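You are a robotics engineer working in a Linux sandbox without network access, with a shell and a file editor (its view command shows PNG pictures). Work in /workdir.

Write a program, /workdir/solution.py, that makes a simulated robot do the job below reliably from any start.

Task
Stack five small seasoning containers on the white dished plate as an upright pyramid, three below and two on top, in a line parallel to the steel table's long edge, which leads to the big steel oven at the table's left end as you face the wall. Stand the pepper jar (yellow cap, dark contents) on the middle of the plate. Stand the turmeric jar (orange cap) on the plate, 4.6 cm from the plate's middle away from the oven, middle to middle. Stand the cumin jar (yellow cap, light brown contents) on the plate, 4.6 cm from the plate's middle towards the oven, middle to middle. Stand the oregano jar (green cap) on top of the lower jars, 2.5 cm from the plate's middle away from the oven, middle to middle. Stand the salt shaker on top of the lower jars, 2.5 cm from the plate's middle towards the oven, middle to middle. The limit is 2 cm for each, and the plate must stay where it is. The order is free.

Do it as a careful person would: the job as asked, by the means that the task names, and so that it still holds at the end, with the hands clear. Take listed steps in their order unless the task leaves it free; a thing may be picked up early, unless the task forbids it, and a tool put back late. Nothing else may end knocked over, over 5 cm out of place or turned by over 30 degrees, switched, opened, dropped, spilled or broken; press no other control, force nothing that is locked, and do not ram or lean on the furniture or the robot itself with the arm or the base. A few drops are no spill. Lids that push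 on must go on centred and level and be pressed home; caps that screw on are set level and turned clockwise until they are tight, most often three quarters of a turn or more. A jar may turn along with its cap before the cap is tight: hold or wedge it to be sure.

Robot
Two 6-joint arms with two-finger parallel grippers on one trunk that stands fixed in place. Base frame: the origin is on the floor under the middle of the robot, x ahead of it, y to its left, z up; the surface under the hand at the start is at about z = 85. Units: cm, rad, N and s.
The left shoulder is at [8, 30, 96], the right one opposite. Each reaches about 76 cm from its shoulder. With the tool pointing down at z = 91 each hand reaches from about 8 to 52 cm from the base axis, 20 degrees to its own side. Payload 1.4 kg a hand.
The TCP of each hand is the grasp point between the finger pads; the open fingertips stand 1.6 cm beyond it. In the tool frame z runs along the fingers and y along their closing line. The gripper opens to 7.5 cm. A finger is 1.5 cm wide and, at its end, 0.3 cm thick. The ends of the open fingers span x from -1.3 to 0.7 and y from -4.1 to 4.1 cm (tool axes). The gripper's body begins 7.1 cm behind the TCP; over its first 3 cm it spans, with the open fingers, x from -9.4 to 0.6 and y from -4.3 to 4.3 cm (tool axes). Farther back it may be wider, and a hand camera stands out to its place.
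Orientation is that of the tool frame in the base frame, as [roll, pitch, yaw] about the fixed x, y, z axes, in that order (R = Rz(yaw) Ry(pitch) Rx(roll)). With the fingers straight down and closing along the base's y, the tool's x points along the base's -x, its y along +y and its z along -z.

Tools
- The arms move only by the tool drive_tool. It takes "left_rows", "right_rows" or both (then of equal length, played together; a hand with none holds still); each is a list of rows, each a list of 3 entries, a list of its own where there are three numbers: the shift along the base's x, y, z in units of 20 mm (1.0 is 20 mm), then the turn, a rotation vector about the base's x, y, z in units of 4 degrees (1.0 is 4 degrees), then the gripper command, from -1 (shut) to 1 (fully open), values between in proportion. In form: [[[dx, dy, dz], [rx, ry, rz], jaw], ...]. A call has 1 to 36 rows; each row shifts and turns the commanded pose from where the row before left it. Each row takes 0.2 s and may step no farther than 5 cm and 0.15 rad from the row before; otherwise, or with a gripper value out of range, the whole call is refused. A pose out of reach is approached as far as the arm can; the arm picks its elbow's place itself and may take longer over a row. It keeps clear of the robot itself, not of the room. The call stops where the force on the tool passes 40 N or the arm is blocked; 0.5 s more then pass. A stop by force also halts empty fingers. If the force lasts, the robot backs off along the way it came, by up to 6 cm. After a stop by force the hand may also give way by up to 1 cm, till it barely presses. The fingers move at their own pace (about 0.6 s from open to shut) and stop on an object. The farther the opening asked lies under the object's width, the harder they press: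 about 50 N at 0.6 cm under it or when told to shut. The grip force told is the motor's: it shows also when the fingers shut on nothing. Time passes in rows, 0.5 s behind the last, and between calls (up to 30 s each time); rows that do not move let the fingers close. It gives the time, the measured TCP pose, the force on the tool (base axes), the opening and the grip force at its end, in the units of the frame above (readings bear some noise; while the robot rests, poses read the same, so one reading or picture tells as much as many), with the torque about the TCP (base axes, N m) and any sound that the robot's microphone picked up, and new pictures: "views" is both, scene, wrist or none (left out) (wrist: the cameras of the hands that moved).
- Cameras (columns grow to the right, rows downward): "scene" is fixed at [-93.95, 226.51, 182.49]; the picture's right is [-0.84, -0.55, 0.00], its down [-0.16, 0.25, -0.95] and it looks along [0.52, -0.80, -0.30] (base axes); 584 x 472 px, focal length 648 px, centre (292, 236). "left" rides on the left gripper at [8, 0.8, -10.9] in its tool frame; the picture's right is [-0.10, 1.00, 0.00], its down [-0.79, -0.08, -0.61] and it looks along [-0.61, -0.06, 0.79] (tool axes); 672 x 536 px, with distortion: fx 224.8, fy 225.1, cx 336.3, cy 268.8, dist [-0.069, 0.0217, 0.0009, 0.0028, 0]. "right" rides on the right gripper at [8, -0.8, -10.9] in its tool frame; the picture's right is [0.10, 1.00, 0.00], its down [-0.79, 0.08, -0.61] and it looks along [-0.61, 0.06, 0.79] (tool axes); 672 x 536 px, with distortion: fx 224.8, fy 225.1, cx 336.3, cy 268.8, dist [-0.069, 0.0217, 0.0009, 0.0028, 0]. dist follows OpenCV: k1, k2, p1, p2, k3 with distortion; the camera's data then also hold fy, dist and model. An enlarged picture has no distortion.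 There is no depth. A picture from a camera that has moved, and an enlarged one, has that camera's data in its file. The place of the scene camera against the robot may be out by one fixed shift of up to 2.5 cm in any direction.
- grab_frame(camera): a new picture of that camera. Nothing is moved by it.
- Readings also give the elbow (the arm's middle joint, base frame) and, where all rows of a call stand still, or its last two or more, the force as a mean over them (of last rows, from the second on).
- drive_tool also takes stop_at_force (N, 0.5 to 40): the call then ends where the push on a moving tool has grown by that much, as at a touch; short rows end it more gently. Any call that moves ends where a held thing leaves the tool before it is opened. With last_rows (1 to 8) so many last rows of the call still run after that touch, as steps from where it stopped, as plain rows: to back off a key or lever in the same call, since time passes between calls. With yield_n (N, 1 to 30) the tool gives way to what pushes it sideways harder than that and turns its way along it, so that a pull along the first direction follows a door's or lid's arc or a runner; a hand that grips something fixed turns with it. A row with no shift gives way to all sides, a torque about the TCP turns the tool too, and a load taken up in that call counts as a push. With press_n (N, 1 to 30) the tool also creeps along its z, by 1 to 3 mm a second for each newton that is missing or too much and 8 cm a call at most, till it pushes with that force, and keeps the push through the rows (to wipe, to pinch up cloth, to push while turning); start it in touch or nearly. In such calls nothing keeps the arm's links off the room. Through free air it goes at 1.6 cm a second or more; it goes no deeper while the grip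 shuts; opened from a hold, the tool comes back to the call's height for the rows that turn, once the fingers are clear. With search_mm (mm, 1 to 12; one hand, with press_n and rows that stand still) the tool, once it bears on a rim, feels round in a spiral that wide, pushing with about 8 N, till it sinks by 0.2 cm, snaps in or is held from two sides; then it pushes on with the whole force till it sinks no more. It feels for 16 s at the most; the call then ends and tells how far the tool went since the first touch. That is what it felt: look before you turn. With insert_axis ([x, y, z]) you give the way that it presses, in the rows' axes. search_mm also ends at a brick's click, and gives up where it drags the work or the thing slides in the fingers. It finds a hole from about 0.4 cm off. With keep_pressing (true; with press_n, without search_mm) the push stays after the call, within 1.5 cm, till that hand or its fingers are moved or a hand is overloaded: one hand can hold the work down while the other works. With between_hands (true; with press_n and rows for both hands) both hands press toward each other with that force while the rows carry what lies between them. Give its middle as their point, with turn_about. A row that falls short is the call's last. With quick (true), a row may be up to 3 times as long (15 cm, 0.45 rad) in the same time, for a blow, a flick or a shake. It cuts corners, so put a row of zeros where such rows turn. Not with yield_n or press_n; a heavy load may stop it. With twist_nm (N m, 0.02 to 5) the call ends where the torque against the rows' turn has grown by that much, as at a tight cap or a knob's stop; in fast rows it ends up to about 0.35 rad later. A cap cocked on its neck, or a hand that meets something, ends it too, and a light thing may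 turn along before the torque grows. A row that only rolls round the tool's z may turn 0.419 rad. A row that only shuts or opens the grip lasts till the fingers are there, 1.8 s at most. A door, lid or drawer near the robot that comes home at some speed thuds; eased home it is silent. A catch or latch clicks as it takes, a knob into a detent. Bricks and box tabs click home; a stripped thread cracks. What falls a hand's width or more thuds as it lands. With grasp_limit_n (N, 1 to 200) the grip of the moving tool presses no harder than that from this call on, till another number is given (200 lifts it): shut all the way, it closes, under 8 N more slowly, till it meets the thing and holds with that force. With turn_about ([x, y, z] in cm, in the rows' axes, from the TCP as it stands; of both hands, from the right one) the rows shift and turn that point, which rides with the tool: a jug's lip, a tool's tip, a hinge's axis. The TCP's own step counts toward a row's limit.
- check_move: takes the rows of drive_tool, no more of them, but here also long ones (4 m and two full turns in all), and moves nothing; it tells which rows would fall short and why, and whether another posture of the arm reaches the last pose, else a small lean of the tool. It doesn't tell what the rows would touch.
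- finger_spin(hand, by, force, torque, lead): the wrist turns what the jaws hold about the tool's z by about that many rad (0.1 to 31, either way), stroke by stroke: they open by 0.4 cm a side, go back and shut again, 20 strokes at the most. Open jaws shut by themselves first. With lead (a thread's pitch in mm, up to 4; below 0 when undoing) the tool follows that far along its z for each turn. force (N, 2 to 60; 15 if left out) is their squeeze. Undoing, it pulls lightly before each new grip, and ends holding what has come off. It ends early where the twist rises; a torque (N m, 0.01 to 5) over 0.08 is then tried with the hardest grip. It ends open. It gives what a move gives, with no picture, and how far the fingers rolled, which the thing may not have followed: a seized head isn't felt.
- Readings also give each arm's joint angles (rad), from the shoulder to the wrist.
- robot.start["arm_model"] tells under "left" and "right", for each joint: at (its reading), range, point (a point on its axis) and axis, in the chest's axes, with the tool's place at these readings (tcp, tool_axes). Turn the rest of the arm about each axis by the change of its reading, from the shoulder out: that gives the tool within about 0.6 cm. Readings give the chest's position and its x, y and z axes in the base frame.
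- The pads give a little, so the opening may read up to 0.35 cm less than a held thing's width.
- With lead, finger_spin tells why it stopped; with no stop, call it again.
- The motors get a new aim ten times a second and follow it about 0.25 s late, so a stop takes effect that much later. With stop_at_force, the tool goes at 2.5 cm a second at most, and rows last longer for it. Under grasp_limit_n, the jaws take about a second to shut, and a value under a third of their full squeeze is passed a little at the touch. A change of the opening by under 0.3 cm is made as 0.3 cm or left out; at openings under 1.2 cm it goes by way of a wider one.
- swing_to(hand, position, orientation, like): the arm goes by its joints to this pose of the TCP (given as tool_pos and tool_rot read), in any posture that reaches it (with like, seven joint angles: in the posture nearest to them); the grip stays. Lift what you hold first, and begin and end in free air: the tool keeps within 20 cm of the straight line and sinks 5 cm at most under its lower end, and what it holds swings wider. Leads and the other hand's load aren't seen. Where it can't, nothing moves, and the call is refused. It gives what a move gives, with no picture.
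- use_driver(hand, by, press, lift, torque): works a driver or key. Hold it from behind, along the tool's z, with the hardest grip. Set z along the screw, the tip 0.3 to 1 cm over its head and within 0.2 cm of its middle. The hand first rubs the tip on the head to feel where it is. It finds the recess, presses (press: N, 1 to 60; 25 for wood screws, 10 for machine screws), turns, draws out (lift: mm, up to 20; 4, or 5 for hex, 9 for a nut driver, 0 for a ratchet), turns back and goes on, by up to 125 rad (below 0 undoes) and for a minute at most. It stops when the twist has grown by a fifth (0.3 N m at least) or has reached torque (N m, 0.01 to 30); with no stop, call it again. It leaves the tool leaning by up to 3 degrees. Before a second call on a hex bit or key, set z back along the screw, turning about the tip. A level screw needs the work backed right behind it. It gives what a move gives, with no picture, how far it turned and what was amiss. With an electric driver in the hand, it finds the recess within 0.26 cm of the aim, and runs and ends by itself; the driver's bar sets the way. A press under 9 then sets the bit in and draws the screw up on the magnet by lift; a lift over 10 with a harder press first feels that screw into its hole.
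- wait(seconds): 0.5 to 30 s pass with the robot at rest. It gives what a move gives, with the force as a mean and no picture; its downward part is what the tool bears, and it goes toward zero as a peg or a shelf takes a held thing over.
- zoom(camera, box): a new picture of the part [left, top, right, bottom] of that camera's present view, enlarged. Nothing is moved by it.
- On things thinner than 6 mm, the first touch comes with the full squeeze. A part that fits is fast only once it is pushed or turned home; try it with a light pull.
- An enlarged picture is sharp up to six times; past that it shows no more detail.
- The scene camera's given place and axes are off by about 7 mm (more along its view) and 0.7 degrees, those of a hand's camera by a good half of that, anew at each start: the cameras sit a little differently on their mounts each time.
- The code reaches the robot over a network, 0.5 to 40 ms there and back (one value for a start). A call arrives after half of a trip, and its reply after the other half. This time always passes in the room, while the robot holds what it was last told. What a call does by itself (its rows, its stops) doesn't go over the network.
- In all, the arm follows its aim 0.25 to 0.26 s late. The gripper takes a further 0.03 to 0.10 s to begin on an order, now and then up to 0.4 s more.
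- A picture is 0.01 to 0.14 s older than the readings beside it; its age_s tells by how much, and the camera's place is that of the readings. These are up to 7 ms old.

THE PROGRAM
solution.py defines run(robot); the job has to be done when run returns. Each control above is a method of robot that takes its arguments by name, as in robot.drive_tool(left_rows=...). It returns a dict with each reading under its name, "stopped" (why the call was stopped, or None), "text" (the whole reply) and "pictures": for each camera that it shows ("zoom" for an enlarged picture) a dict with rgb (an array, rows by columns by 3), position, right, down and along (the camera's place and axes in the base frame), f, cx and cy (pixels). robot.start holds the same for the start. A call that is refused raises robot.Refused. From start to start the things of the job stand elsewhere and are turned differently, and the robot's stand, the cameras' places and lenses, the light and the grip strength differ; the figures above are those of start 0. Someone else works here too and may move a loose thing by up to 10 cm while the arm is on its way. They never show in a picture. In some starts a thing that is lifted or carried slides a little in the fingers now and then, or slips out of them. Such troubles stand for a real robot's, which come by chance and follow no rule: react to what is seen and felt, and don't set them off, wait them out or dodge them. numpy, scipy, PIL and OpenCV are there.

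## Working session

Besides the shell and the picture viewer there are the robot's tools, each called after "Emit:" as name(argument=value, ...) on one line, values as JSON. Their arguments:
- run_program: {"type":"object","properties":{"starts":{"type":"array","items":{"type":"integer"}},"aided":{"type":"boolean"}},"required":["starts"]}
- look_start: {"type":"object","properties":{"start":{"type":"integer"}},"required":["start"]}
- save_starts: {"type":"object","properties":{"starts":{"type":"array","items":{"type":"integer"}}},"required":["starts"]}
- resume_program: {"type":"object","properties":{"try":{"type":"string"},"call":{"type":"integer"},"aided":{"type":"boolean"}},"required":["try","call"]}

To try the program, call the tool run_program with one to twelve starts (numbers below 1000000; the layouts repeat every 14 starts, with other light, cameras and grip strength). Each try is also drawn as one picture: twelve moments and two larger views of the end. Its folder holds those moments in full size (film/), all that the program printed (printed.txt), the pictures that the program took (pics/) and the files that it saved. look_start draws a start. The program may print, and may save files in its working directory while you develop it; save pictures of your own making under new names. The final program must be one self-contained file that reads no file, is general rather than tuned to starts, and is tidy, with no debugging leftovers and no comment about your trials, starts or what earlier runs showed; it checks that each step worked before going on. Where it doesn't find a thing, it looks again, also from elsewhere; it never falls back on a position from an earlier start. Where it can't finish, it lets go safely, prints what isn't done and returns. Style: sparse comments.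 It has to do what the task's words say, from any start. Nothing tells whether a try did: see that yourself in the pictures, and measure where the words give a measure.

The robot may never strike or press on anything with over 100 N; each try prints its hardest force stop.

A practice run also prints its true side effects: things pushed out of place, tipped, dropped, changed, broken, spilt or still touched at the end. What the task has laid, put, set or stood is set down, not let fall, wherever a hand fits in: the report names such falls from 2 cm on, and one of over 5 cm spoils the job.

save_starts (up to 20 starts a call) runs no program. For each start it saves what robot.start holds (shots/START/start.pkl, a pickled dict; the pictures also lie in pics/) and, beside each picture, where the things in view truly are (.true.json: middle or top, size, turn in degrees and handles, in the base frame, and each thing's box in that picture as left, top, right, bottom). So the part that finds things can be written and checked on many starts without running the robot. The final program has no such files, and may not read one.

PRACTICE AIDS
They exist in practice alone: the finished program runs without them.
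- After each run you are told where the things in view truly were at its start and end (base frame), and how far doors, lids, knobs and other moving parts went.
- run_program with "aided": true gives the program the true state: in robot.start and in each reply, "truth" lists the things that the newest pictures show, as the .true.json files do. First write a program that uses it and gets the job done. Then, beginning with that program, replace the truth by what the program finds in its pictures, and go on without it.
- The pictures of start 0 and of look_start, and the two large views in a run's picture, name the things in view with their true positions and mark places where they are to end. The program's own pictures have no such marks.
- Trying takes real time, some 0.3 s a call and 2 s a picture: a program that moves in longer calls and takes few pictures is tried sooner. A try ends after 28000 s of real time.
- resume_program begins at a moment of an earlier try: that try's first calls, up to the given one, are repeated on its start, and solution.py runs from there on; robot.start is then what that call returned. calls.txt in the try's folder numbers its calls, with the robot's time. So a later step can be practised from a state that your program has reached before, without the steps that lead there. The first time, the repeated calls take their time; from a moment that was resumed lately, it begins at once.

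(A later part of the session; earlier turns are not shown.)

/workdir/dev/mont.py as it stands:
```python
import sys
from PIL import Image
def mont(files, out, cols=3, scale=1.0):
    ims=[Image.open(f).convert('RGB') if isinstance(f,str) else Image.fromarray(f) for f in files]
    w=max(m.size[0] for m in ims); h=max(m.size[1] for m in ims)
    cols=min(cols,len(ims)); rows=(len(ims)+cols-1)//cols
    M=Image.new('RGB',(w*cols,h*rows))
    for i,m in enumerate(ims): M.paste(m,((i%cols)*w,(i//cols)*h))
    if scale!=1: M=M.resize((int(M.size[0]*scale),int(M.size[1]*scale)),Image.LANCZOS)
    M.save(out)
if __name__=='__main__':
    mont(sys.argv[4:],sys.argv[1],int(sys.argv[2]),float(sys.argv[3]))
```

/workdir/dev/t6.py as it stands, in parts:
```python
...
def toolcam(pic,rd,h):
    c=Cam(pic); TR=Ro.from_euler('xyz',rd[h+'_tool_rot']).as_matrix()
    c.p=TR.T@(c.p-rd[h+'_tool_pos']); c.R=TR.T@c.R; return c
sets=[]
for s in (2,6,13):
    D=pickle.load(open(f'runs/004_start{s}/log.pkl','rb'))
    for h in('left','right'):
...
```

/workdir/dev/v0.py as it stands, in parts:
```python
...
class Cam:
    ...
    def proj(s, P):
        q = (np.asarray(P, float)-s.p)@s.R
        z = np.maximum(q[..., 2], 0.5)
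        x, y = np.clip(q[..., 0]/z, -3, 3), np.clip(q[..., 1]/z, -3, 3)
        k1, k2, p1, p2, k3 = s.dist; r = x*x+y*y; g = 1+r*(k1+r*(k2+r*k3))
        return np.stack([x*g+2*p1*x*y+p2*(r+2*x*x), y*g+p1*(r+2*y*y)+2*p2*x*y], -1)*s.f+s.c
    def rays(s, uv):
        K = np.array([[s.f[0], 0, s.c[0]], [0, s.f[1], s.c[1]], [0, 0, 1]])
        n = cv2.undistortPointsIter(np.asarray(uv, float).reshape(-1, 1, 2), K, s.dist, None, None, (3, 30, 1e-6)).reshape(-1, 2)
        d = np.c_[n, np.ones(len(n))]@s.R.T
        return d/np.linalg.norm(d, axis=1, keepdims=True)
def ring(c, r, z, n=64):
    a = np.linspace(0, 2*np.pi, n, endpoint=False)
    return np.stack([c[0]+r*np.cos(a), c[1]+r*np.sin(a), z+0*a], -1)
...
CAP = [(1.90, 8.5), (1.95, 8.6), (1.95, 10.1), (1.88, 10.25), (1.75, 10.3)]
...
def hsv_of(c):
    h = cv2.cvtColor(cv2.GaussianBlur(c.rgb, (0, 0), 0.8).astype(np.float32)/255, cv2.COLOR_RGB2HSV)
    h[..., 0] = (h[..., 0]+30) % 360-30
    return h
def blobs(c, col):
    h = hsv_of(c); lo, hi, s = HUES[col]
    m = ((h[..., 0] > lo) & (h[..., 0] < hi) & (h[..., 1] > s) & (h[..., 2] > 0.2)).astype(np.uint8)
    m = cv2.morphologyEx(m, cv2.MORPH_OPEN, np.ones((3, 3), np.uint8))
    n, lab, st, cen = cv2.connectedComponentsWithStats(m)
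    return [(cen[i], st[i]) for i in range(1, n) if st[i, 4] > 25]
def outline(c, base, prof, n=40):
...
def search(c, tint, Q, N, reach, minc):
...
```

View /tmp/a.png

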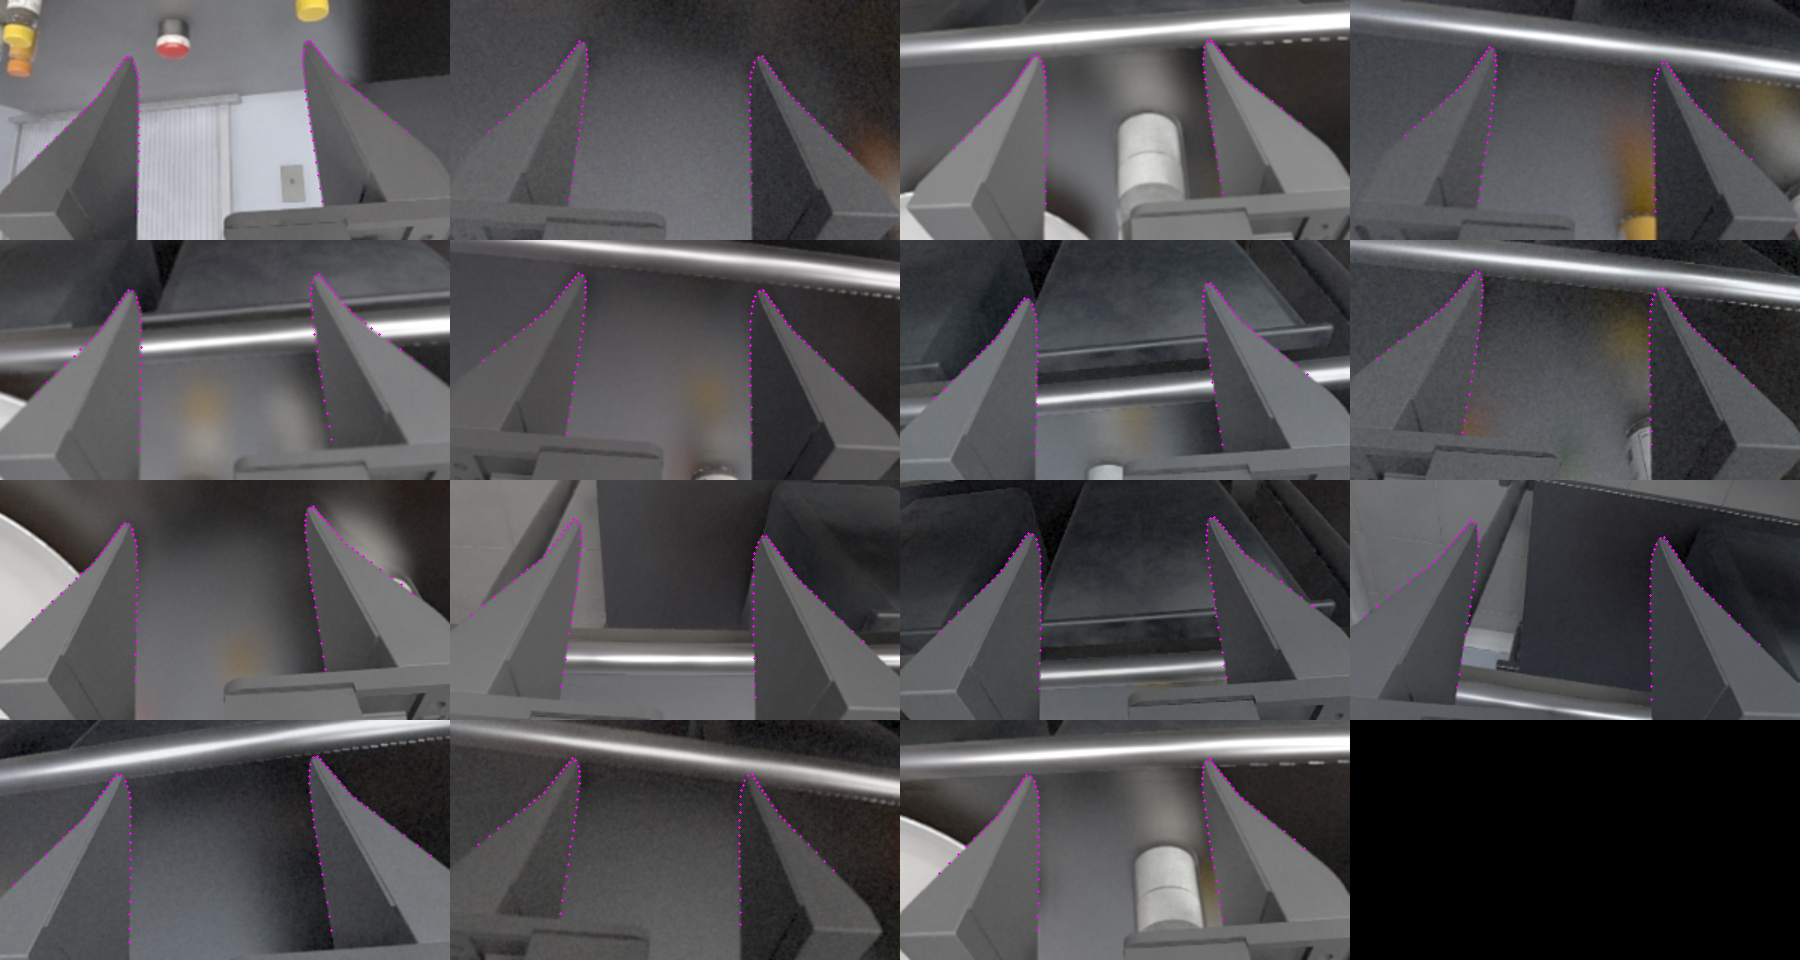

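```bash
cd /workdir; cat > dev/t9.py <<'E'
import sys; sys.path.insert(0,'/workdir/dev')
from v0 import *; from mont import mont
from scipy.optimize import least_squares
L=pickle.load(open('runs/003_start10/log.pkl','rb'))['log']
def draw(c,base,prof,col=(255,0,255)):
    im=cv2.resize((255*(c.rgb/255.)**0.55).astype(np.uint8),None,fx=2,fy=2,interpolation=cv2.INTER_CUBIC)
    for r,z in prof:
        for u in c.proj(ring(base,r,base[2]+z,40)): cv2.circle(im,tuple(np.int32(u*2)),1,col,-1)
    return im
c=Cam(L[2]['reply']['pictures']['zoom']); base=np.array([53.8,-34.6,85])
bl=max(blobs(c,'yellow'),key=lambda b:b[1][4])
d=base+[0,0,9.45]-c.p; rot=Ro.align_vectors([d/np.linalg.norm(d)],c.rays([bl[0]]))[0].as_matrix(); c.R=rot@c.R
for reach in (10,5,3):
    Q,N,E=search(c,'yellow',*outline(c,base,CAP),reach,3)
    s=least_squares(lambda x:((c.proj(Q+c.R[:,:2]@x)-E)*N).sum(1),np.zeros(2)); base+=c.R[:,:2]@s.x
print(s.fun)
a=draw(c,base,CAP[1:4]+[(2.15,7.0),(2.15,0.4),(1.9,0),(2.15,1.0),(2.15,5.6)])[:,280:860]
c=Cam(L[1]['reply']['pictures']['zoom']); c.R=rot@c.R; base=np.array([47.6,10,85.])
d=c.rays([(257,338)])[0]; base=c.p+d*np.linalg.norm(base-c.p)
b=draw(c,base,[(2.1,0.05),(1.8,0.4),(1.7,5.2),(1.7,6.7),(1.7,7.7),(0.6,8.8)])[130:780,330:700]
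b=cv2.resize(b,None,fx=1.45,fy=1.45)
mont([a,b],'/tmp/a.png',2,1)
E
python3 dev/t9.py
```

```text
[ 0.06 -0.07 -0.17 -0.19 -0.98 -0.51 -0.25  0.38  0.39  0.17  0.02 -0.37 -0.18 -1.03 -0.34 -0.25  0.03  0.68  0.75  0.22 -0.1  -0.51 -0.78 -0.67 -0.41 -0.44 -0.01  0.46
  0.7   0.66]
```

View /tmp/a.png

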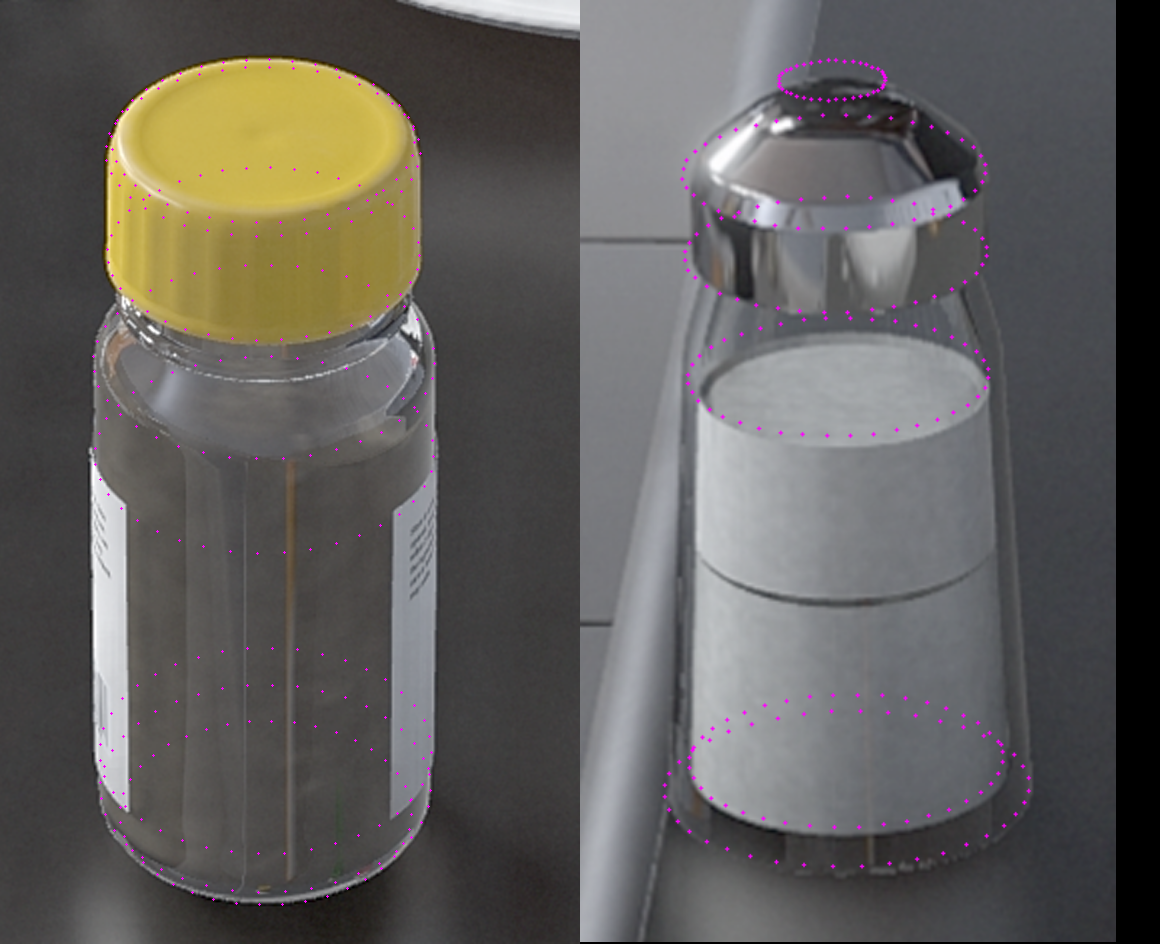

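Emit:
save_starts(starts=[14,15,16,17,18,19,20,21,22,23,24,25,26,27,28,29,30,31,32,33])

```text
shots/14: start.pkl, pics/000_scene.true.json, pics/000_right.true.json, pics/000_left.true.json
shots/15: start.pkl, pics/000_scene.true.json, pics/000_right.true.json, pics/000_left.true.json
shots/16: start.pkl, pics/000_scene.true.json, pics/000_right.true.json, pics/000_left.true.json
shots/17: start.pkl, pics/000_scene.true.json, pics/000_right.true.json, pics/000_left.true.json
shots/18: start.pkl, pics/000_scene.true.json, pics/000_right.true.json, pics/000_left.true.json
shots/19: start.pkl, pics/000_scene.true.json, pics/000_right.true.json, pics/000_left.true.json
shots/20: start.pkl, pics/000_scene.true.json, pics/000_right.true.json, pics/000_left.true.json
shots/21: start.pkl, pics/000_scene.true.json, pics/000_right.true.json, pics/000_left.true.json
shots/22: start.pkl, pics/000_scene.true.json, pics/000_right.true.json, pics/000_left.true.json
shots/23: start.pkl, pics/000_scene.true.json, pics/000_right.true.json, pics/000_left.true.json
shots/24: start.pkl, pics/000_scene.true.json, pics/000_right.true.json, pics/000_left.true.json
shots/25: start.pkl, pics/000_scene.true.json, pics/000_right.true.json, pics/000_left.true.json
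shots/26: start.pkl, pics/000_scene.true.json, pics/000_right.true.json, pics/000_left.true.json
shots/27: start.pkl, pics/000_scene.true.json, pics/000_right.true.json, pics/000_left.true.json
shots/28: start.pkl, pics/000_scene.true.json, pics/000_right.true.json, pics/000_left.true.json
shots/29: start.pkl, pics/000_scene.true.json, pics/000_right.true.json, pics/000_left.true.json
shots/30: start.pkl, pics/000_scene.true.json, pics/000_right.true.json, pics/000_left.true.json
shots/31: start.pkl, pics/000_scene.true.json, pics/000_right.true.json, pics/000_left.true.json
shots/32: start.pkl, pics/000_scene.true.json, pics/000_right.true.json, pics/000_left.true.json
shots/33: start.pkl, pics/000_scene.true.json, pics/000_right.true.json, pics/000_left.true.json
```

```bash
cd /workdir; cat > dev/t10.py <<'E'
import sys; sys.path.insert(0,'/workdir/dev')
from v0 import *; from mont import mont
from scipy.signal import find_peaks
import os
for s in range(34):
    st=pickle.load(open(f'shots/{s}/start.pkl','rb')); line=f'{s:2d} '
    for h in('left','right'):
        c=Cam(st['pictures'][h]); hsv=hsv_of(c)
        m=(hsv[...,1]>0.66)&(hsv[...,2]>0.25)
        H=np.histogram(hsv[...,0][m],np.arange(-15,65,0.5))[0]; H=ndimage.gaussian_filter1d(H*1.,1.5)
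        pk=find_peaks(H,height=12,prominence=8)[0]*0.5-14.75
        g=c.rgb[470:520,320:380].reshape(-1,3).mean(0)
        line+=f' {h[0]} {str(np.round(pk)):26s} grey {g[1]:3.0f} {g[0]/g[1]:.2f} {g[2]/g[1]:.2f} |'
    print(line)
for s in (14,28):
    print([t['centre'] for t in json.load(open(f'shots/{s}/pics/000_scene.true.json'))['things'] if t['name'] in('spice jar','side plate')], pickle.load(open(f'shots/{s}/start.pkl','rb'))['pictures']['scene']['position'])
E
python3 dev/t10.py
```

```text
 0  l [24. 34. 45.]              grey  85 1.01 0.99 | r [ 1. 24. 33. 42.]          grey  58 1.00 1.03 |
 1  l [ 1. 45. 53.]              grey  94 0.99 1.01 | r [43.]                      grey  59 1.04 0.99 |
 2  l [ 0. 46.]                  grey  95 0.99 1.03 | r [ 0. 25. 35. 46.]          grey  54 0.96 1.06 |
 3  l [1.]                       grey  79 1.00 1.02 | r [ 1. 42.]                  grey  57 1.03 1.01 |
 4  l [ 0. 32.]                  grey 100 1.04 1.01 | r [ 0. 42.]                  grey  61 1.03 1.02 |
 5  l [0.]                       grey  71 0.95 1.04 | r [ 1. 47.]                  grey  61 0.96 1.05 |
 6  l [ 1. 45.]                  grey  73 1.01 0.97 | r [ 1. 25. 34. 47.]          grey  56 0.96 1.04 |
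 7  l [33.]                      grey  77 1.00 1.01 | r [ 2. 24. 33. 44.]          grey  56 1.01 0.98 |
 8  l [ 1. 47. 49.]              grey  89 0.99 1.00 | r [24. 34. 44.]              grey  68 1.01 1.00 |
 9  l [ 0. 35. 47.]              grey  59 0.96 1.03 | r [ 0. 45.]                  grey  54 0.98 1.01 |
10  l [ 0. 46.]                  grey  81 0.98 1.05 | r [47.]                      grey  47 0.94 1.06 |
11  l [ 1. 47.]                  grey  74 0.96 1.05 | r [24. 46.]                  grey  62 0.96 1.05 |
12  l [25. 33. 45.]              grey  69 1.00 0.99 | r [23. 32.]                  grey  45 1.02 0.98 |
13  l [ 1. 24. 33. 44.]          grey  74 1.01 1.00 | r [ 1. 23. 42.]              grey  55 1.03 1.02 |
14  l [25. 36. 47. 55.]          grey  95 0.95 1.07 | r [ 1. 24. 34.]              grey  60 0.96 1.07 |
15  l [-1. 49.]                  grey  78 0.93 1.08 | r [47.]                      grey  61 0.94 1.05 |
16  l [ 1. 44.]                  grey  81 1.02 1.01 | r [ 1. 34. 45.]              grey  74 1.00 1.01 |
17  l [-1.]                      grey  73 0.95 1.06 | r [ 1. 43.]                  grey  67 1.02 1.00 |
18  l [ 2. 33.]                  grey  98 1.01 0.97 | r [ 1. 48.]                  grey  50 0.92 1.02 |
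19  l [0.]                       grey  68 0.93 1.05 | r [ 0. 47.]                  grey  48 0.95 1.05 |
20  l [ 1. 46.]                  grey  84 1.00 1.02 | r [ 1. 24. 33. 45.]          grey  61 1.00 1.01 |
21  l [35.]                      grey  66 0.96 1.08 | r [ 1. 24. 34. 45.]          grey  51 0.98 1.06 |
22  l [ 1. 46. 59.]              grey 100 0.98 1.03 | r [23. 34. 45.]              grey  55 0.99 1.05 |
23  l [44.]                      grey  80 1.01 1.00 | r [45.]                      grey  55 0.99 1.02 |
24  l [ 1. 46.]                  grey  70 0.98 1.02 | r [ 1. 43.]                  grey  41 1.02 1.01 |
25  l [ 1. 47.]                  grey  88 0.97 1.04 | r [22. 42.]                  grey  57 1.06 0.99 |
26  l [25. 34. 46.]              grey  60 0.98 1.02 | r [23. 32.]                  grey  51 1.02 0.98 |
27  l [ 1. 34. 44.]              grey  82 0.99 1.01 | r [ 0. 24. 45.]              grey  53 0.97 1.06 |
28  l [25. 35. 45. 53.]          grey  87 1.00 1.01 | r [ 1. 24. 34.]              grey  60 0.99 1.02 |
29  l [-1. 49.]                  grey  70 0.93 1.07 | r [45.]                      grey  70 0.98 1.06 |
30  l [-1. 48.]                  grey  86 0.94 1.08 | r [ 0. 25. 35. 46.]          grey  39 0.96 1.08 |
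31  l [1.]                       grey  68 0.99 1.01 | r [ 0. 47.]                  grey  57 0.93 1.05 |
32  l [ 0. 35.]                  grey  97 0.96 1.02 | r [ 2. 45.]                  grey  60 0.99 0.96 |
33  l [1.]                       grey  74 1.03 1.00 | r [ 1. 44.]                  grey  49 1.02 1.05 |
[[44.0, 4.5, 90.0], [53.3, 25.6, 86.0], [59.0, -4.0, 90.0], [62.8, 40.6, 90.0], [51.2, 8.2, 90.0]] [ -2.13  32.17 172.95]
[[44.0, 4.5, 90.0], [53.3, 25.6, 86.0], [59.0, -4.0, 90.0], [62.8, 40.6, 90.0], [51.2, 8.2, 90.0]] [  5.5    3.24 148.76]
```

```bash
mkdir -p /workdir/src; cd /workdir; cat > src/a_geometry.py <<'E'
"""Stack five seasoning containers on the plate as a pyramid.

The hand cameras fit outline models of the things; one Kalman filter holds the
things' places and the arms' calibration. Units: cm, and rad inside.
A stance is [x, y, z, pitch, heading] of a level gripper, its angles in degrees.
"""
import itertools

import cv2
import numpy as np
from scipy.spatial.transform import Rotation

TABLE = 85.0
UP = np.array([0.0, 0.0, 1.0])
SIDE = {'left': 1, 'right': -1}

UPPER_ARM, FOREARM, WRIST = 26.39, 25.22, 7.37
ELBOW_ZERO = 0.24
HAND = np.array([4.3, 0.0, 16.7])
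JOINT_LOW = np.array([-2.5, -1.53, 0.0, -1.53, -1.53, -2.05])
JOINT_HIGH = np.array([2.5, 2.05, 2.8, 1.53, 1.53, 2.05])
OPEN = 7.5

# One finger's outline as the hand camera sees it: tool x, distance from the pad, tool z.
FINGER = np.array([
    (0.78, 1.88, -4.22), (0.77, 1.10, -2.32), (0.74, 0.69, -1.25), (0.69, 0.47, 0.22),
    (0.61, 0.25, 1.83), (0.45, 0.0, 1.60), (-0.43, 0.0, 1.68), (-1.35, -0.04, 0.49),
    (-2.74, 0.03, -1.09), (-4.48, 0.17, -3.01)])


def unit(v):
    return v / np.maximum(np.linalg.norm(v, axis=-1, keepdims=True), 1e-9)


def turn(rotvec):
    return Rotation.from_rotvec(rotvec).as_matrix()


def turn_between(start, end):
    return Rotation.from_matrix(end @ np.swapaxes(start, -1, -2)).as_rotvec()


def about(axis, angle):
    """Rotation matrices about base axis number `axis`."""
    i, j = (axis + 1) % 3, (axis + 2) % 3
    m = np.zeros(np.shape(angle) + (3, 3))
    m[..., axis, axis] = 1
    m[..., i, i] = m[..., j, j] = np.cos(angle)
    m[..., j, i] = np.sin(angle)
    m[..., i, j] = -np.sin(angle)
    return m


def pose_of(stance):
    stance = np.asarray(stance, float)
    pitch, heading = np.radians(stance[..., 3]), np.radians(stance[..., 4])
    return stance[..., :3], about(2, heading) @ about(1, np.pi - pitch)


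def stance_of(pos, rot):
    heading = np.arctan2(-rot[0, 1], rot[1, 1])
    pitch = np.arctan2(-rot[2, 0], -rot[2, 2])
    return np.r_[pos, np.degrees([pitch, heading])]


def forward(hand, q):
    """Tool position and axes, and a point and an axis for each joint."""
    base = np.array([6.0, 30.0 * SIDE[hand], 96.0])
    plane = about(2, q[..., 0])
    upper = plane @ about(1, q[..., 1])
    fore = upper @ about(1, q[..., 2])
    link = fore @ about(1, q[..., 3] + ELBOW_ZERO)
    rot = link @ about(0, -q[..., 4]) @ about(2, q[..., 5])
    shoulder = base + 2.0 * plane[..., 0]
    elbow = shoulder + UPPER_ARM * upper[..., 2]
    knuckle = elbow + FOREARM * fore[..., 2]
    wrist = knuckle + WRIST * link[..., 2]
    points = [base, shoulder, elbow, knuckle, wrist, wrist]
    axes = [UP, plane[..., 1], plane[..., 1], plane[..., 1], -link[..., 0], rot[..., 2]]
    return wrist + rot @ HAND, rot, points, axes


def inverse(hand, pos, rot):
    """Joint angles for a tool pose, and the reach that is left over."""
    wrist = pos - rot @ HAND - [6.0, 30.0 * SIDE[hand], 96.0]
    swing = np.arctan2(wrist[..., 1], wrist[..., 0])
    local = about(2, -swing) @ rot
    yaw = np.arcsin(np.clip(local[..., 1, 2], -1, 1))
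    lean = np.arctan2(local[..., 0, 2], local[..., 2, 2]) % (2 * np.pi)
    roll = np.arctan2(local[..., 1, 0], local[..., 1, 1])
    out = np.hypot(wrist[..., 0], wrist[..., 1]) - 2.0 - WRIST * np.sin(lean)
    high = wrist[..., 2] - WRIST * np.cos(lean)
    span = np.hypot(out, high)
    cosine = (span ** 2 - UPPER_ARM ** 2 - FOREARM ** 2) / (2 * UPPER_ARM * FOREARM)
    bend = np.arccos(np.clip(cosine, -1, 1))
    lift = np.arctan2(out, high) - np.arctan2(FOREARM * np.sin(bend), UPPER_ARM + FOREARM * np.cos(bend))
    q = np.stack([swing, lift, bend, lean - lift - bend - ELBOW_ZERO, yaw, roll], -1)
    return q, UPPER_ARM + FOREARM - span


def frame_facing(axis, toward):
    """Rows: the direction across `axis` nearest to `toward`, sideways, and `axis`."""
    side = unit(np.cross(axis, toward + 1e-6))
    return np.stack([np.cross(side, axis), side, axis + 0 * side], -2)


def rings(profile, angles):
    return np.array([(r * np.cos(a), r * np.sin(a), z) for r, z in profile for a in angles])


def angle_between(a, b):
    return np.degrees(np.arccos(np.clip(unit(a) @ unit(b), -1, 1)))
E
cat > src/b_vision.py <<'E'


# Profiles are (radius, height above the foot).
JAR_CAP = [(1.90, 8.5), (1.95, 8.6), (1.95, 10.1), (1.88, 10.25), (1.75, 10.3)]
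JAR_BODY = [(1.90, 0.03), (2.07, 0.17), (2.14, 0.5), (2.14, 7.0), (1.85, 8.5)]
JAR_LABEL = (1.0, 5.7)
SALT_CAP = [(1.63, 6.65), (1.63, 7.7), (1.45, 8.1), (0.6, 8.7)]
SALT_BODY = [(2.1, 0.0), (1.85, 5.5), (1.55, 6.65)]
SALT_FILL = [(1.83, 0.4), (1.67, 5.0)]
TIMER_CAP = [(3.05, 4.9), (2.9, 5.6), (2.0, 6.1)]
TIMER_BODY = [(3.1, 0.0), (3.1, 4.9)]
PLATE_RIM = (10.0, 2.0)
PLATE_FLOOR = 0.9

CIRCLE = np.linspace(0, 2 * np.pi, 48, endpoint=False)
HUES = {'yellow': (40, 62, 0.55), 'orange': (14, 29, 0.55), 'green': (105, 155, 0.33), 'red': (-14, 8, 0.5)}
TINTS = {'yellow': (0.5, 0.5, -1.0), 'orange': (1.0, -0.5, -0.5), 'green': (-1.2, 1.8, -0.6),
         'red': (1.0, -0.5, -0.5), 'white': (0.2, 0.3, 0.5)}


class View:
    """A hand camera's picture; pos and rot are the present estimate of its true pose."""

    def __init__(self, picture, gains):
        self.rgb = picture['rgb'].astype(np.float32) * gains
        self.soft = cv2.GaussianBlur(self.rgb, (0, 0), 0.7)
        self.hsv = cv2.cvtColor(self.soft / 255, cv2.COLOR_RGB2HSV)
        self.hsv[..., 0] = (self.hsv[..., 0] + 30) % 360 - 30
        self.size = np.array(self.rgb.shape[1::-1])
        self.focal = np.array([picture['f'], picture.get('fy', picture['f'])])
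        self.centre = np.array([picture['cx'], picture['cy']]) - 0.5
        self.dist = np.array(picture.get('dist', np.zeros(5)), float)
        self.pos = np.array(picture['position'], float)
        self.rot = Rotation.from_matrix(np.transpose([picture[k] for k in ('right', 'down', 'along')])).as_matrix()

    def depth(self, points):
        return (points - self.pos) @ self.rot[:, 2]

    def project(self, points):
        local = (points - self.pos) @ self.rot
        depth = np.maximum(local[..., 2], 0.3)
        x, y = np.clip(local[..., 0] / depth, -3, 3), np.clip(local[..., 1] / depth, -3, 3)
        k1, k2, p1, p2, k3 = self.dist
        r = x * x + y * y
        gain = 1 + r * (k1 + r * (k2 + r * k3))
        bent = np.stack([x * gain + 2 * p1 * x * y + p2 * (r + 2 * x * x),
                         y * gain + 2 * p2 * x * y + p1 * (r + 2 * y * y)], -1)
        return bent * self.focal + self.centre

    def rays(self, pixels):
        flat = ((np.reshape(pixels, (-1, 1, 2)) - self.centre) / self.focal).astype(np.float64)
        flat = cv2.undistortPointsIter(flat, np.eye(3), self.dist, None, None, (3, 30, 1e-7))[:, 0]
        return unit(np.c_[flat, np.ones(len(flat))] @ self.rot.T)

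    def inside(self, pixels, border=3):
        return ((pixels > border) & (pixels < self.size - 1 - border)).all(-1)

    def pick(self, image, pixels):
        """Nearest-pixel lookup."""
        index = np.clip(np.rint(pixels).astype(int), 0, self.size - 1)
        return image[index[..., 1], index[..., 0]]

    def coloured(self, colour):
        low, high, saturation = HUES[colour]
        hue = self.hsv[..., 0]
        return (hue > low) & (hue < high) & (self.hsv[..., 1] > saturation) & (self.hsv[..., 2] > 0.12)

    def blobs(self, colour):
        """Centres and areas of the patches of one cap colour, largest first."""
        mask = cv2.morphologyEx(self.coloured(colour).astype(np.uint8), cv2.MORPH_OPEN, np.ones((3, 3), np.uint8))
        count, labels, stats, centres = cv2.connectedComponentsWithStats(mask)
        found = []
        for i in range(1, count):
            left, top, width, height, area = stats[i]
            if area < 25:
                continue
            box = np.s_[top:top + height, left:left + width]
            value = np.median(self.hsv[box][labels[box] == i, 2])
            if value > (0.15 if colour == 'green' else 0.27):
                found.append((centres[i], area))
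        return sorted(found, key=lambda blob: -blob[1])

    def polygon(self, points):
        return cv2.convexHull(self.project(points).astype(np.float32))[:, 0]

    def silhouette(self, points, count):
        """Evenly spread points of a convex cloud's outline, and their outward normals in the picture."""
        local = (points - self.pos) @ self.rot
        flat = (local[:, :2] / np.maximum(local[:, 2:], 0.3)).astype(np.float32)
        hull = cv2.convexHull(flat, returnPoints=False)[:, 0]
        hull = np.r_[hull, hull[0]]
        way = np.r_[0, np.cumsum(np.linalg.norm(np.diff(flat[hull], axis=0), axis=1))]
        at = (np.arange(count)[:, None] + [0.5, 0.2, 0.8]) / count * way[-1]
        spots = np.stack([np.interp(at, way, points[hull, k]) for k in range(3)], -1)
        pixels = self.project(spots)
        return spots[:, 0], self.normals(pixels[:, 2] - pixels[:, 1], pixels[:, 0] - pixels[:, 0].mean(0))

    def curve(self, points, outward):
        """Normals in the picture of a curve, on the side of the directions `outward`."""
        pixels = self.project(points)
        return self.normals(np.gradient(pixels, axis=0), self.project(points + 0.1 * outward) - pixels)

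    @staticmethod
    def normals(tangents, outward):
        normals = unit(np.c_[tangents[:, 1], -tangents[:, 0]])
        return normals * np.where((normals * outward).sum(1) < 0, -1, 1)[:, None]

    def edges(self, pixels, normals, reach, tint):
        """Offsets along the normals to the best edges within reach, and their contrast."""
        steps = np.arange(-np.ceil(reach.max()) - 1, np.ceil(reach.max()) + 1.1, 0.5)
        lines = pixels[:, None] + steps[:, None] * normals[:, None]
        colours = 0
        for slide in (-1.0, 0.0, 1.0):
            grid = (lines + slide * normals[:, None, ::-1] * [1, -1]).astype(np.float32)
            colours += cv2.remap(self.soft, grid, None, cv2.INTER_LINEAR, borderMode=cv2.BORDER_REPLICATE) / 3
        drop = colours[:, :-2] - colours[:, 2:]
        drop = drop @ TINTS[tint] if tint else np.linalg.norm(drop, axis=-1) / np.sqrt(3)
        steps = steps[1:-1]
        nearness = np.exp(-0.7 * (steps / reach[:, None]) ** 2) * (abs(steps) <= reach[:, None])
        peak = (drop >= np.roll(drop, 1, 1)) & (drop >= np.roll(drop, -1, 1))
        score = (drop * nearness * peak)[:, 1:-1]
        best, row = score.argmax(1) + 1, np.arange(len(pixels))
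        before, top, after = drop[row, best - 1], drop[row, best], drop[row, best + 1]
        offsets = steps[best] + 0.25 * (before - after) / np.minimum(before - 2 * top + after, -1e-3)
        return offsets, top * (score.max(1) > 0)


def finger_points(width, side):
    return FINGER * [1, side, 1] + [0, side * width / 2, 0]


def find_camera_shift(views, mount):
    """How far the camera sits from its nominal place, from the outline of the open fingers."""
    view = views[0]
    view.pos, view.rot = mount
    share = np.array([0.125, 0.375, 0.625, 0.875])[:, None, None]
    corners = [finger_points(OPEN, side) for side in (-1, 1)]
    points = np.concatenate([(c[:-1] + share * np.diff(c, axis=0)).reshape(-1, 3) for c in corners])
    along = np.concatenate([np.tile(np.diff(c, axis=0), (len(share), 1)) for c in corners])
    tangents = unit(view.project(points + 0.01 * along) - view.project(points))
    slopes = []
    for other in views:
        grey = cv2.GaussianBlur(np.log(other.rgb.mean(2) + 12), (0, 0), 0.9)
        slopes.append(np.dstack([cv2.Sobel(grey, -1, 1, 0), cv2.Sobel(grey, -1, 0, 1)]))
    shift = np.zeros(3)
    for spans, steps in (((1.0, 1.0, 2.0), (0.08, 0.08, 0.2)), ((0.1, 0.1, 0.24), (0.02, 0.02, 0.04))):
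        ranges = [np.arange(-span, span + 1e-6, step) for span, step in zip(spans, steps)]
        shifts = shift + np.stack(np.meshgrid(*ranges), -1).reshape(-1, 3) @ view.rot.T
        pixels = view.project(points - shifts[:, None]).astype(np.float32)
        score = 0
        for slope in slopes:
            gx, gy = np.moveaxis(cv2.remap(slope, pixels, None, cv2.INTER_LINEAR), -1, 0)
            across = abs(gx * tangents[:, 1] - gy * tangents[:, 0])
            lengthwise = abs(gx * tangents[:, 0] + gy * tangents[:, 1])
            score = score + np.sqrt(np.maximum(across - lengthwise, 0)).mean(1)
        shift = shifts[score.argmax()]
    return shift


class Thing:
    """A body of revolution. Its state is its foot and a tilt, in the base frame or its holder's."""

    def __init__(self, world, name, colour, body, cap):
        self.world, self.name, self.colour = world, name, colour
        self.index = world.reserve(6)
        self.body, self.cap = rings(body, CIRCLE), rings(cap, CIRCLE)
        self.radius = max(r for r, _ in body + cap)
        self.height = cap[-1][1]
        self.cap_height = (cap[0][1] + cap[-1][1]) / 2
        self.rest_axis = UP
        self.holder = None
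        self.known = False
        self.misses = 0

    def local(self):
        state = self.world.state[self.index]
        return state[:3], turn(state[3:]) @ self.rest_axis

    def pose(self):
        foot, axis = self.local()
        if self.holder:
            pos, rot = self.holder.pose()
            return pos + rot @ foot, rot @ axis
        return foot.copy(), axis

    @property
    def foot(self):
        return self.pose()[0]

    def put(self, foot, axis=UP, spread=(3.0, 3.0, 0.02), tilt=0.1, holder=None):
        """Start the estimate anew; spread in cm and tilt in degrees are its uncertainty."""
        self.holder, self.known, self.misses = holder, True, 0
        if holder:
            pos, rot = holder.pose()
            foot, axis = (foot - pos) @ rot, axis @ rot
        self.rest_axis = np.array(axis, float)
        self.world.forget(self.index, np.r_[foot, 0, 0, 0])
        self.loosen(spread, tilt)

    def loosen(self, spread, tilt=0.0):
        """Add uncertainty; the tilt is about the cap for a held thing, else about the foot."""
        axis = self.rest_axis
        across = np.eye(3) - np.outer(axis, axis)
        lever = np.cross(np.eye(3), -axis * self.cap_height * bool(self.holder)).T
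        swing = np.r_[lever @ across, across] * np.radians(tilt)
        self.world.cov[self.index, self.index] += swing @ swing.T + np.diag(np.r_[np.ones(3) * spread, 0, 0, 0] ** 2)

    def twists(self):
        """How each entry of the state moves this thing: rows are shift at the origin, then turn."""
        twists = self.holder.twists() if self.holder else np.zeros((6, len(self.world.state)))
        rot = self.holder.pose()[1] if self.holder else np.eye(3)
        twists[:, self.index] = np.block([[rot, np.cross(self.foot, rot.T).T], [np.zeros((3, 3)), rot]])
        return twists

    def frame(self, view):
        foot, axis = self.pose()
        return foot, frame_facing(axis, view.pos - foot)

    def outlines(self, view):
        """Edges to look for: points, normals, tint, model error in cm, part (0 body, 1 cap)."""
        foot, frame = self.frame(view)
        points, normals = view.silhouette(foot + self.cap @ frame, 40)
        local = (points - foot) @ frame.T
        keep = (local[:, 0] > -0.3) | (local[:, 2] > self.cap[0, 2] + 0.2)
        return [(points[keep], normals[keep], self.colour, 0.02 if self.colour in HUES else 0.08, 1)]


class Jar(Thing):
    grip_height, grip_width = 9.4, 3.9

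    def __init__(self, world, name, colour):
        super().__init__(world, name, colour, JAR_BODY, JAR_CAP)

    def outlines(self, view):
        foot, frame = self.frame(view)
        points, normals = view.silhouette(foot + self.body @ frame, 44)
        keep = (points - foot) @ frame[2] < 6.6
        parts = super().outlines(view) + [(points[keep], normals[keep], None, 0.07, 0)]
        for height, outward in zip(JAR_LABEL, (-frame[2], frame[2])):
            points = foot + rings([(2.15, height)], np.linspace(-1.05, 1.05, 9)) @ frame
            parts.append((points, view.curve(points, outward), 'white', 0.04, 0))
        return parts

    def contents(self, view):
        """Brightness and saturation of the contents, sampled above the label."""
        foot, frame = self.frame(view)
        points = foot + rings([(2.0, 6.2), (2.0, 6.5)], np.linspace(-0.8, 0.8, 7)) @ frame
        return view.project(points)


class Shaker(Thing):
    grip_height, grip_width = 7.1, 3.3

    def __init__(self, world):
        super().__init__(world, 'salt', None, SALT_BODY, SALT_CAP)
        self.fill = rings(SALT_FILL, CIRCLE)
        sides = [np.pi / 2, -np.pi / 2]
        heights = (1.0, 2.0, 3.3, 4.3)
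        front = (-0.6, -0.2, 0.2, 0.6)
        self.probe_in = np.r_[rings([(1.3, z) for z in heights], sides), rings([(1.8, 1.0)], front)]
        self.probe_out = np.r_[rings([(2.3, z) for z in heights], sides), rings([(2.2, 0.0)], front)]
        self.probe_groups = np.r_[[0, 1] * len(heights), [2] * len(front)]

    def outlines(self, view):
        foot, frame = self.frame(view)
        return super().outlines(view) + [(*view.silhouette(foot + self.fill @ frame, 44), 'white', 0.04, 0)]


class Plate(Thing):
    def __init__(self, world):
        super().__init__(world, 'plate', None, [(6.0, 0.0), PLATE_RIM], [PLATE_RIM])
        radius, height = PLATE_RIM
        self.probe_in = rings([(radius - 0.7, height)], CIRCLE[::2])
        self.probe_out = rings([(radius + 0.7, height)], CIRCLE[::2])
        self.probe_groups = np.arange(24) // 6

    def outlines(self, view):
        foot, frame = self.frame(view)
        points = foot + rings([PLATE_RIM], np.linspace(0, 2 * np.pi, 96, endpoint=False)) @ frame
        return [(points, view.curve(points, unit(points - points.mean(0))), 'white', 0.05, 1)]
E
cat > src/c_world.py <<'E'


class Arm:
    """One arm: its readings, its commanded pose and its calibration.

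    The calibration holds joint offsets, the hand's shift and turn, the stand's shift,
    and the play in joints and place that changes from move to move.
    """
    STEADY = np.r_[np.radians([1.0, 1.2, 1.0, 2.5, 2.0, 3.0]), [0.4] * 3, np.radians([0.5] * 3), [0.2] * 3]
    PLAY = np.r_[np.radians([0.22, 0.08, 0.1, 0.12, 0.15, 0.15]), [0.06] * 3]

    def __init__(self, world, hand, start):
        self.world, self.hand, self.side = world, hand, SIDE[hand]
        self.index = world.reserve(24)
        self.play = slice(self.index.start + 15, self.index.stop)
        self.note(start)
        self.command = self.read
        self.opening = OPEN
        self.pictured_at = self.read[0]
        picture = start['pictures'][hand]
        height, width = picture['rgb'].shape[:2]
        wrist = picture['rgb'][height - 60:height - 15, width // 2 - 15:width // 2 + 40].mean((0, 1))
        self.gains = np.float32(np.clip(wrist[1] / wrist, 0.88, 1.14))
        view = View(picture, self.gains)
        pos, rot = self.read
        self.mount = (view.pos - pos) @ rot, rot.T @ view.rot
        self.camera_shift = np.zeros(3)

    def note(self, reply):
        hand = self.hand
        self.read = np.array(reply[hand + '_tool_pos']), Rotation.from_euler('xyz', reply[hand + '_tool_rot']).as_matrix()
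        self.width = reply[hand + '_width']

    def view_of(self, picture):
        view = View(picture, self.gains)
        rot = view.rot @ self.mount[1].T
        view.arm, view.read = self, (view.pos - rot @ self.mount[0], rot)
        return view

    def errors(self):
        state = self.world.state[self.index]
        return state[:6] + state[15:21], state[6:9], turn(state[9:12]), state[12:15] + state[21:]

    def pose(self):
        """Where the tool truly is."""
        joints, shift, twist, stand = self.errors()
        pos, rot = forward(self.hand, inverse(self.hand, *self.read)[0] + joints)[:2]
        return pos + rot @ shift + stand, rot @ twist

    def stance(self):
        return stance_of(*self.pose())

    def joints_for(self, pos, rot):
        """The joint readings that bring the tool truly to a pose, and the reach left over."""
        joints, shift, twist, stand = self.errors()
        rot = rot @ twist.T
        q, spare = inverse(self.hand, pos - rot @ shift - stand, rot)
        q = q - joints
        return q, np.minimum(spare, (UPPER_ARM + FOREARM) * (1 - np.cos(np.maximum(q[..., 2], 0) / 2)))

    def reading_for(self, pos, rot):
        return forward(self.hand, self.joints_for(pos, rot)[0])[:2]

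    def twists(self):
        pos, rot, points, axes = forward(self.hand, inverse(self.hand, *self.read)[0] + self.errors()[0])
        joints = np.r_[np.cross(points, axes).T, np.transpose(axes)]
        slide = np.eye(6, 3)
        twists = np.zeros((6, len(self.world.state)))
        twists[:, self.index] = np.c_[joints, slide @ rot, np.r_[np.cross(pos, rot.T).T, rot], slide, joints, slide]
        return twists

    def aim(self, view):
        pos, rot = self.pose()
        view.pos, view.rot = pos + rot @ (self.mount[0] + self.camera_shift), rot @ self.mount[1]

    def refresh_play(self):
        """The farther the arm has gone since it was last seen, the less of its play is known."""
        keep = 0.9 * np.exp(-np.linalg.norm(self.read[0] - self.pictured_at) / 3.0)
        self.pictured_at = self.read[0]
        world = self.world
        world.state[self.play] *= keep
        world.cov[self.play] *= keep
        world.cov[:, self.play] *= keep
        world.cov[self.play, self.play] += np.diag(self.PLAY ** 2 * (1 - keep ** 2))

    def solids(self):
        """Convex clouds that cover the gripper: two fingers, its body, the wrist."""
        pos, rot = self.pose()
        heel = np.array([(x, y, -5.6) for x in (0.8, -9.3) for y in (0.0, 2.3)])
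        clouds = [np.r_[finger_points(self.width, side), heel * [1, side, 1] + [0, side * self.width / 2, 0]]
                  for side in (-1, 1)]
        clouds.append(np.array(list(itertools.product((0.8, -9.4), (-4.5, 4.5), (-5.6, -9.0)))))
        clouds.append(rings([(3.1, -9.0), (3.1, -22.0)], CIRCLE[::6]) + [-4.3, 0, 0])
        return [pos + cloud @ rot.T for cloud in clouds]


class World:
    """The estimate of everything, and its update from pictures."""
    HAND_LABEL = 255

    def __init__(self, start):
        self.state = np.zeros(0)
        self.bloom = self.reserve(1)
        self.arms = [Arm(self, hand, start) for hand in SIDE]
        self.pepper, self.cumin = Jar(self, 'pepper', 'yellow'), Jar(self, 'cumin', 'yellow')
        self.turmeric, self.oregano = Jar(self, 'turmeric', 'orange'), Jar(self, 'oregano', 'green')
        self.salt, self.plate = Shaker(self), Plate(self)
        self.timer = Thing(self, 'timer', 'red', TIMER_BODY, TIMER_CAP)
        self.containers = [self.pepper, self.cumin, self.turmeric, self.oregano, self.salt]
        self.things = self.containers + [self.timer, self.plate]
        self.cov = np.zeros((len(self.state),) * 2)
        for arm in self.arms:
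            self.cov[arm.index, arm.index] = np.diag(np.r_[Arm.STEADY, Arm.PLAY] ** 2)
        heights = [arm.index.start + 14 for arm in self.arms]
        self.cov[np.ix_(heights, heights)] += 0.7 ** 2

    def reserve(self, count):
        self.state = np.r_[self.state, np.zeros(count)]
        return slice(len(self.state) - count, len(self.state))

    def forget(self, index, value):
        self.state[index] = value
        self.cov[index] = self.cov[:, index] = 0

    def known(self):
        return [thing for thing in self.things if thing.known]

    def in_view(self, view):
        found = []
        for thing in self.known():
            foot, frame = thing.frame(view)
            points = foot + np.r_[thing.body, thing.cap] @ frame
            ahead = view.depth(points) > 2.0
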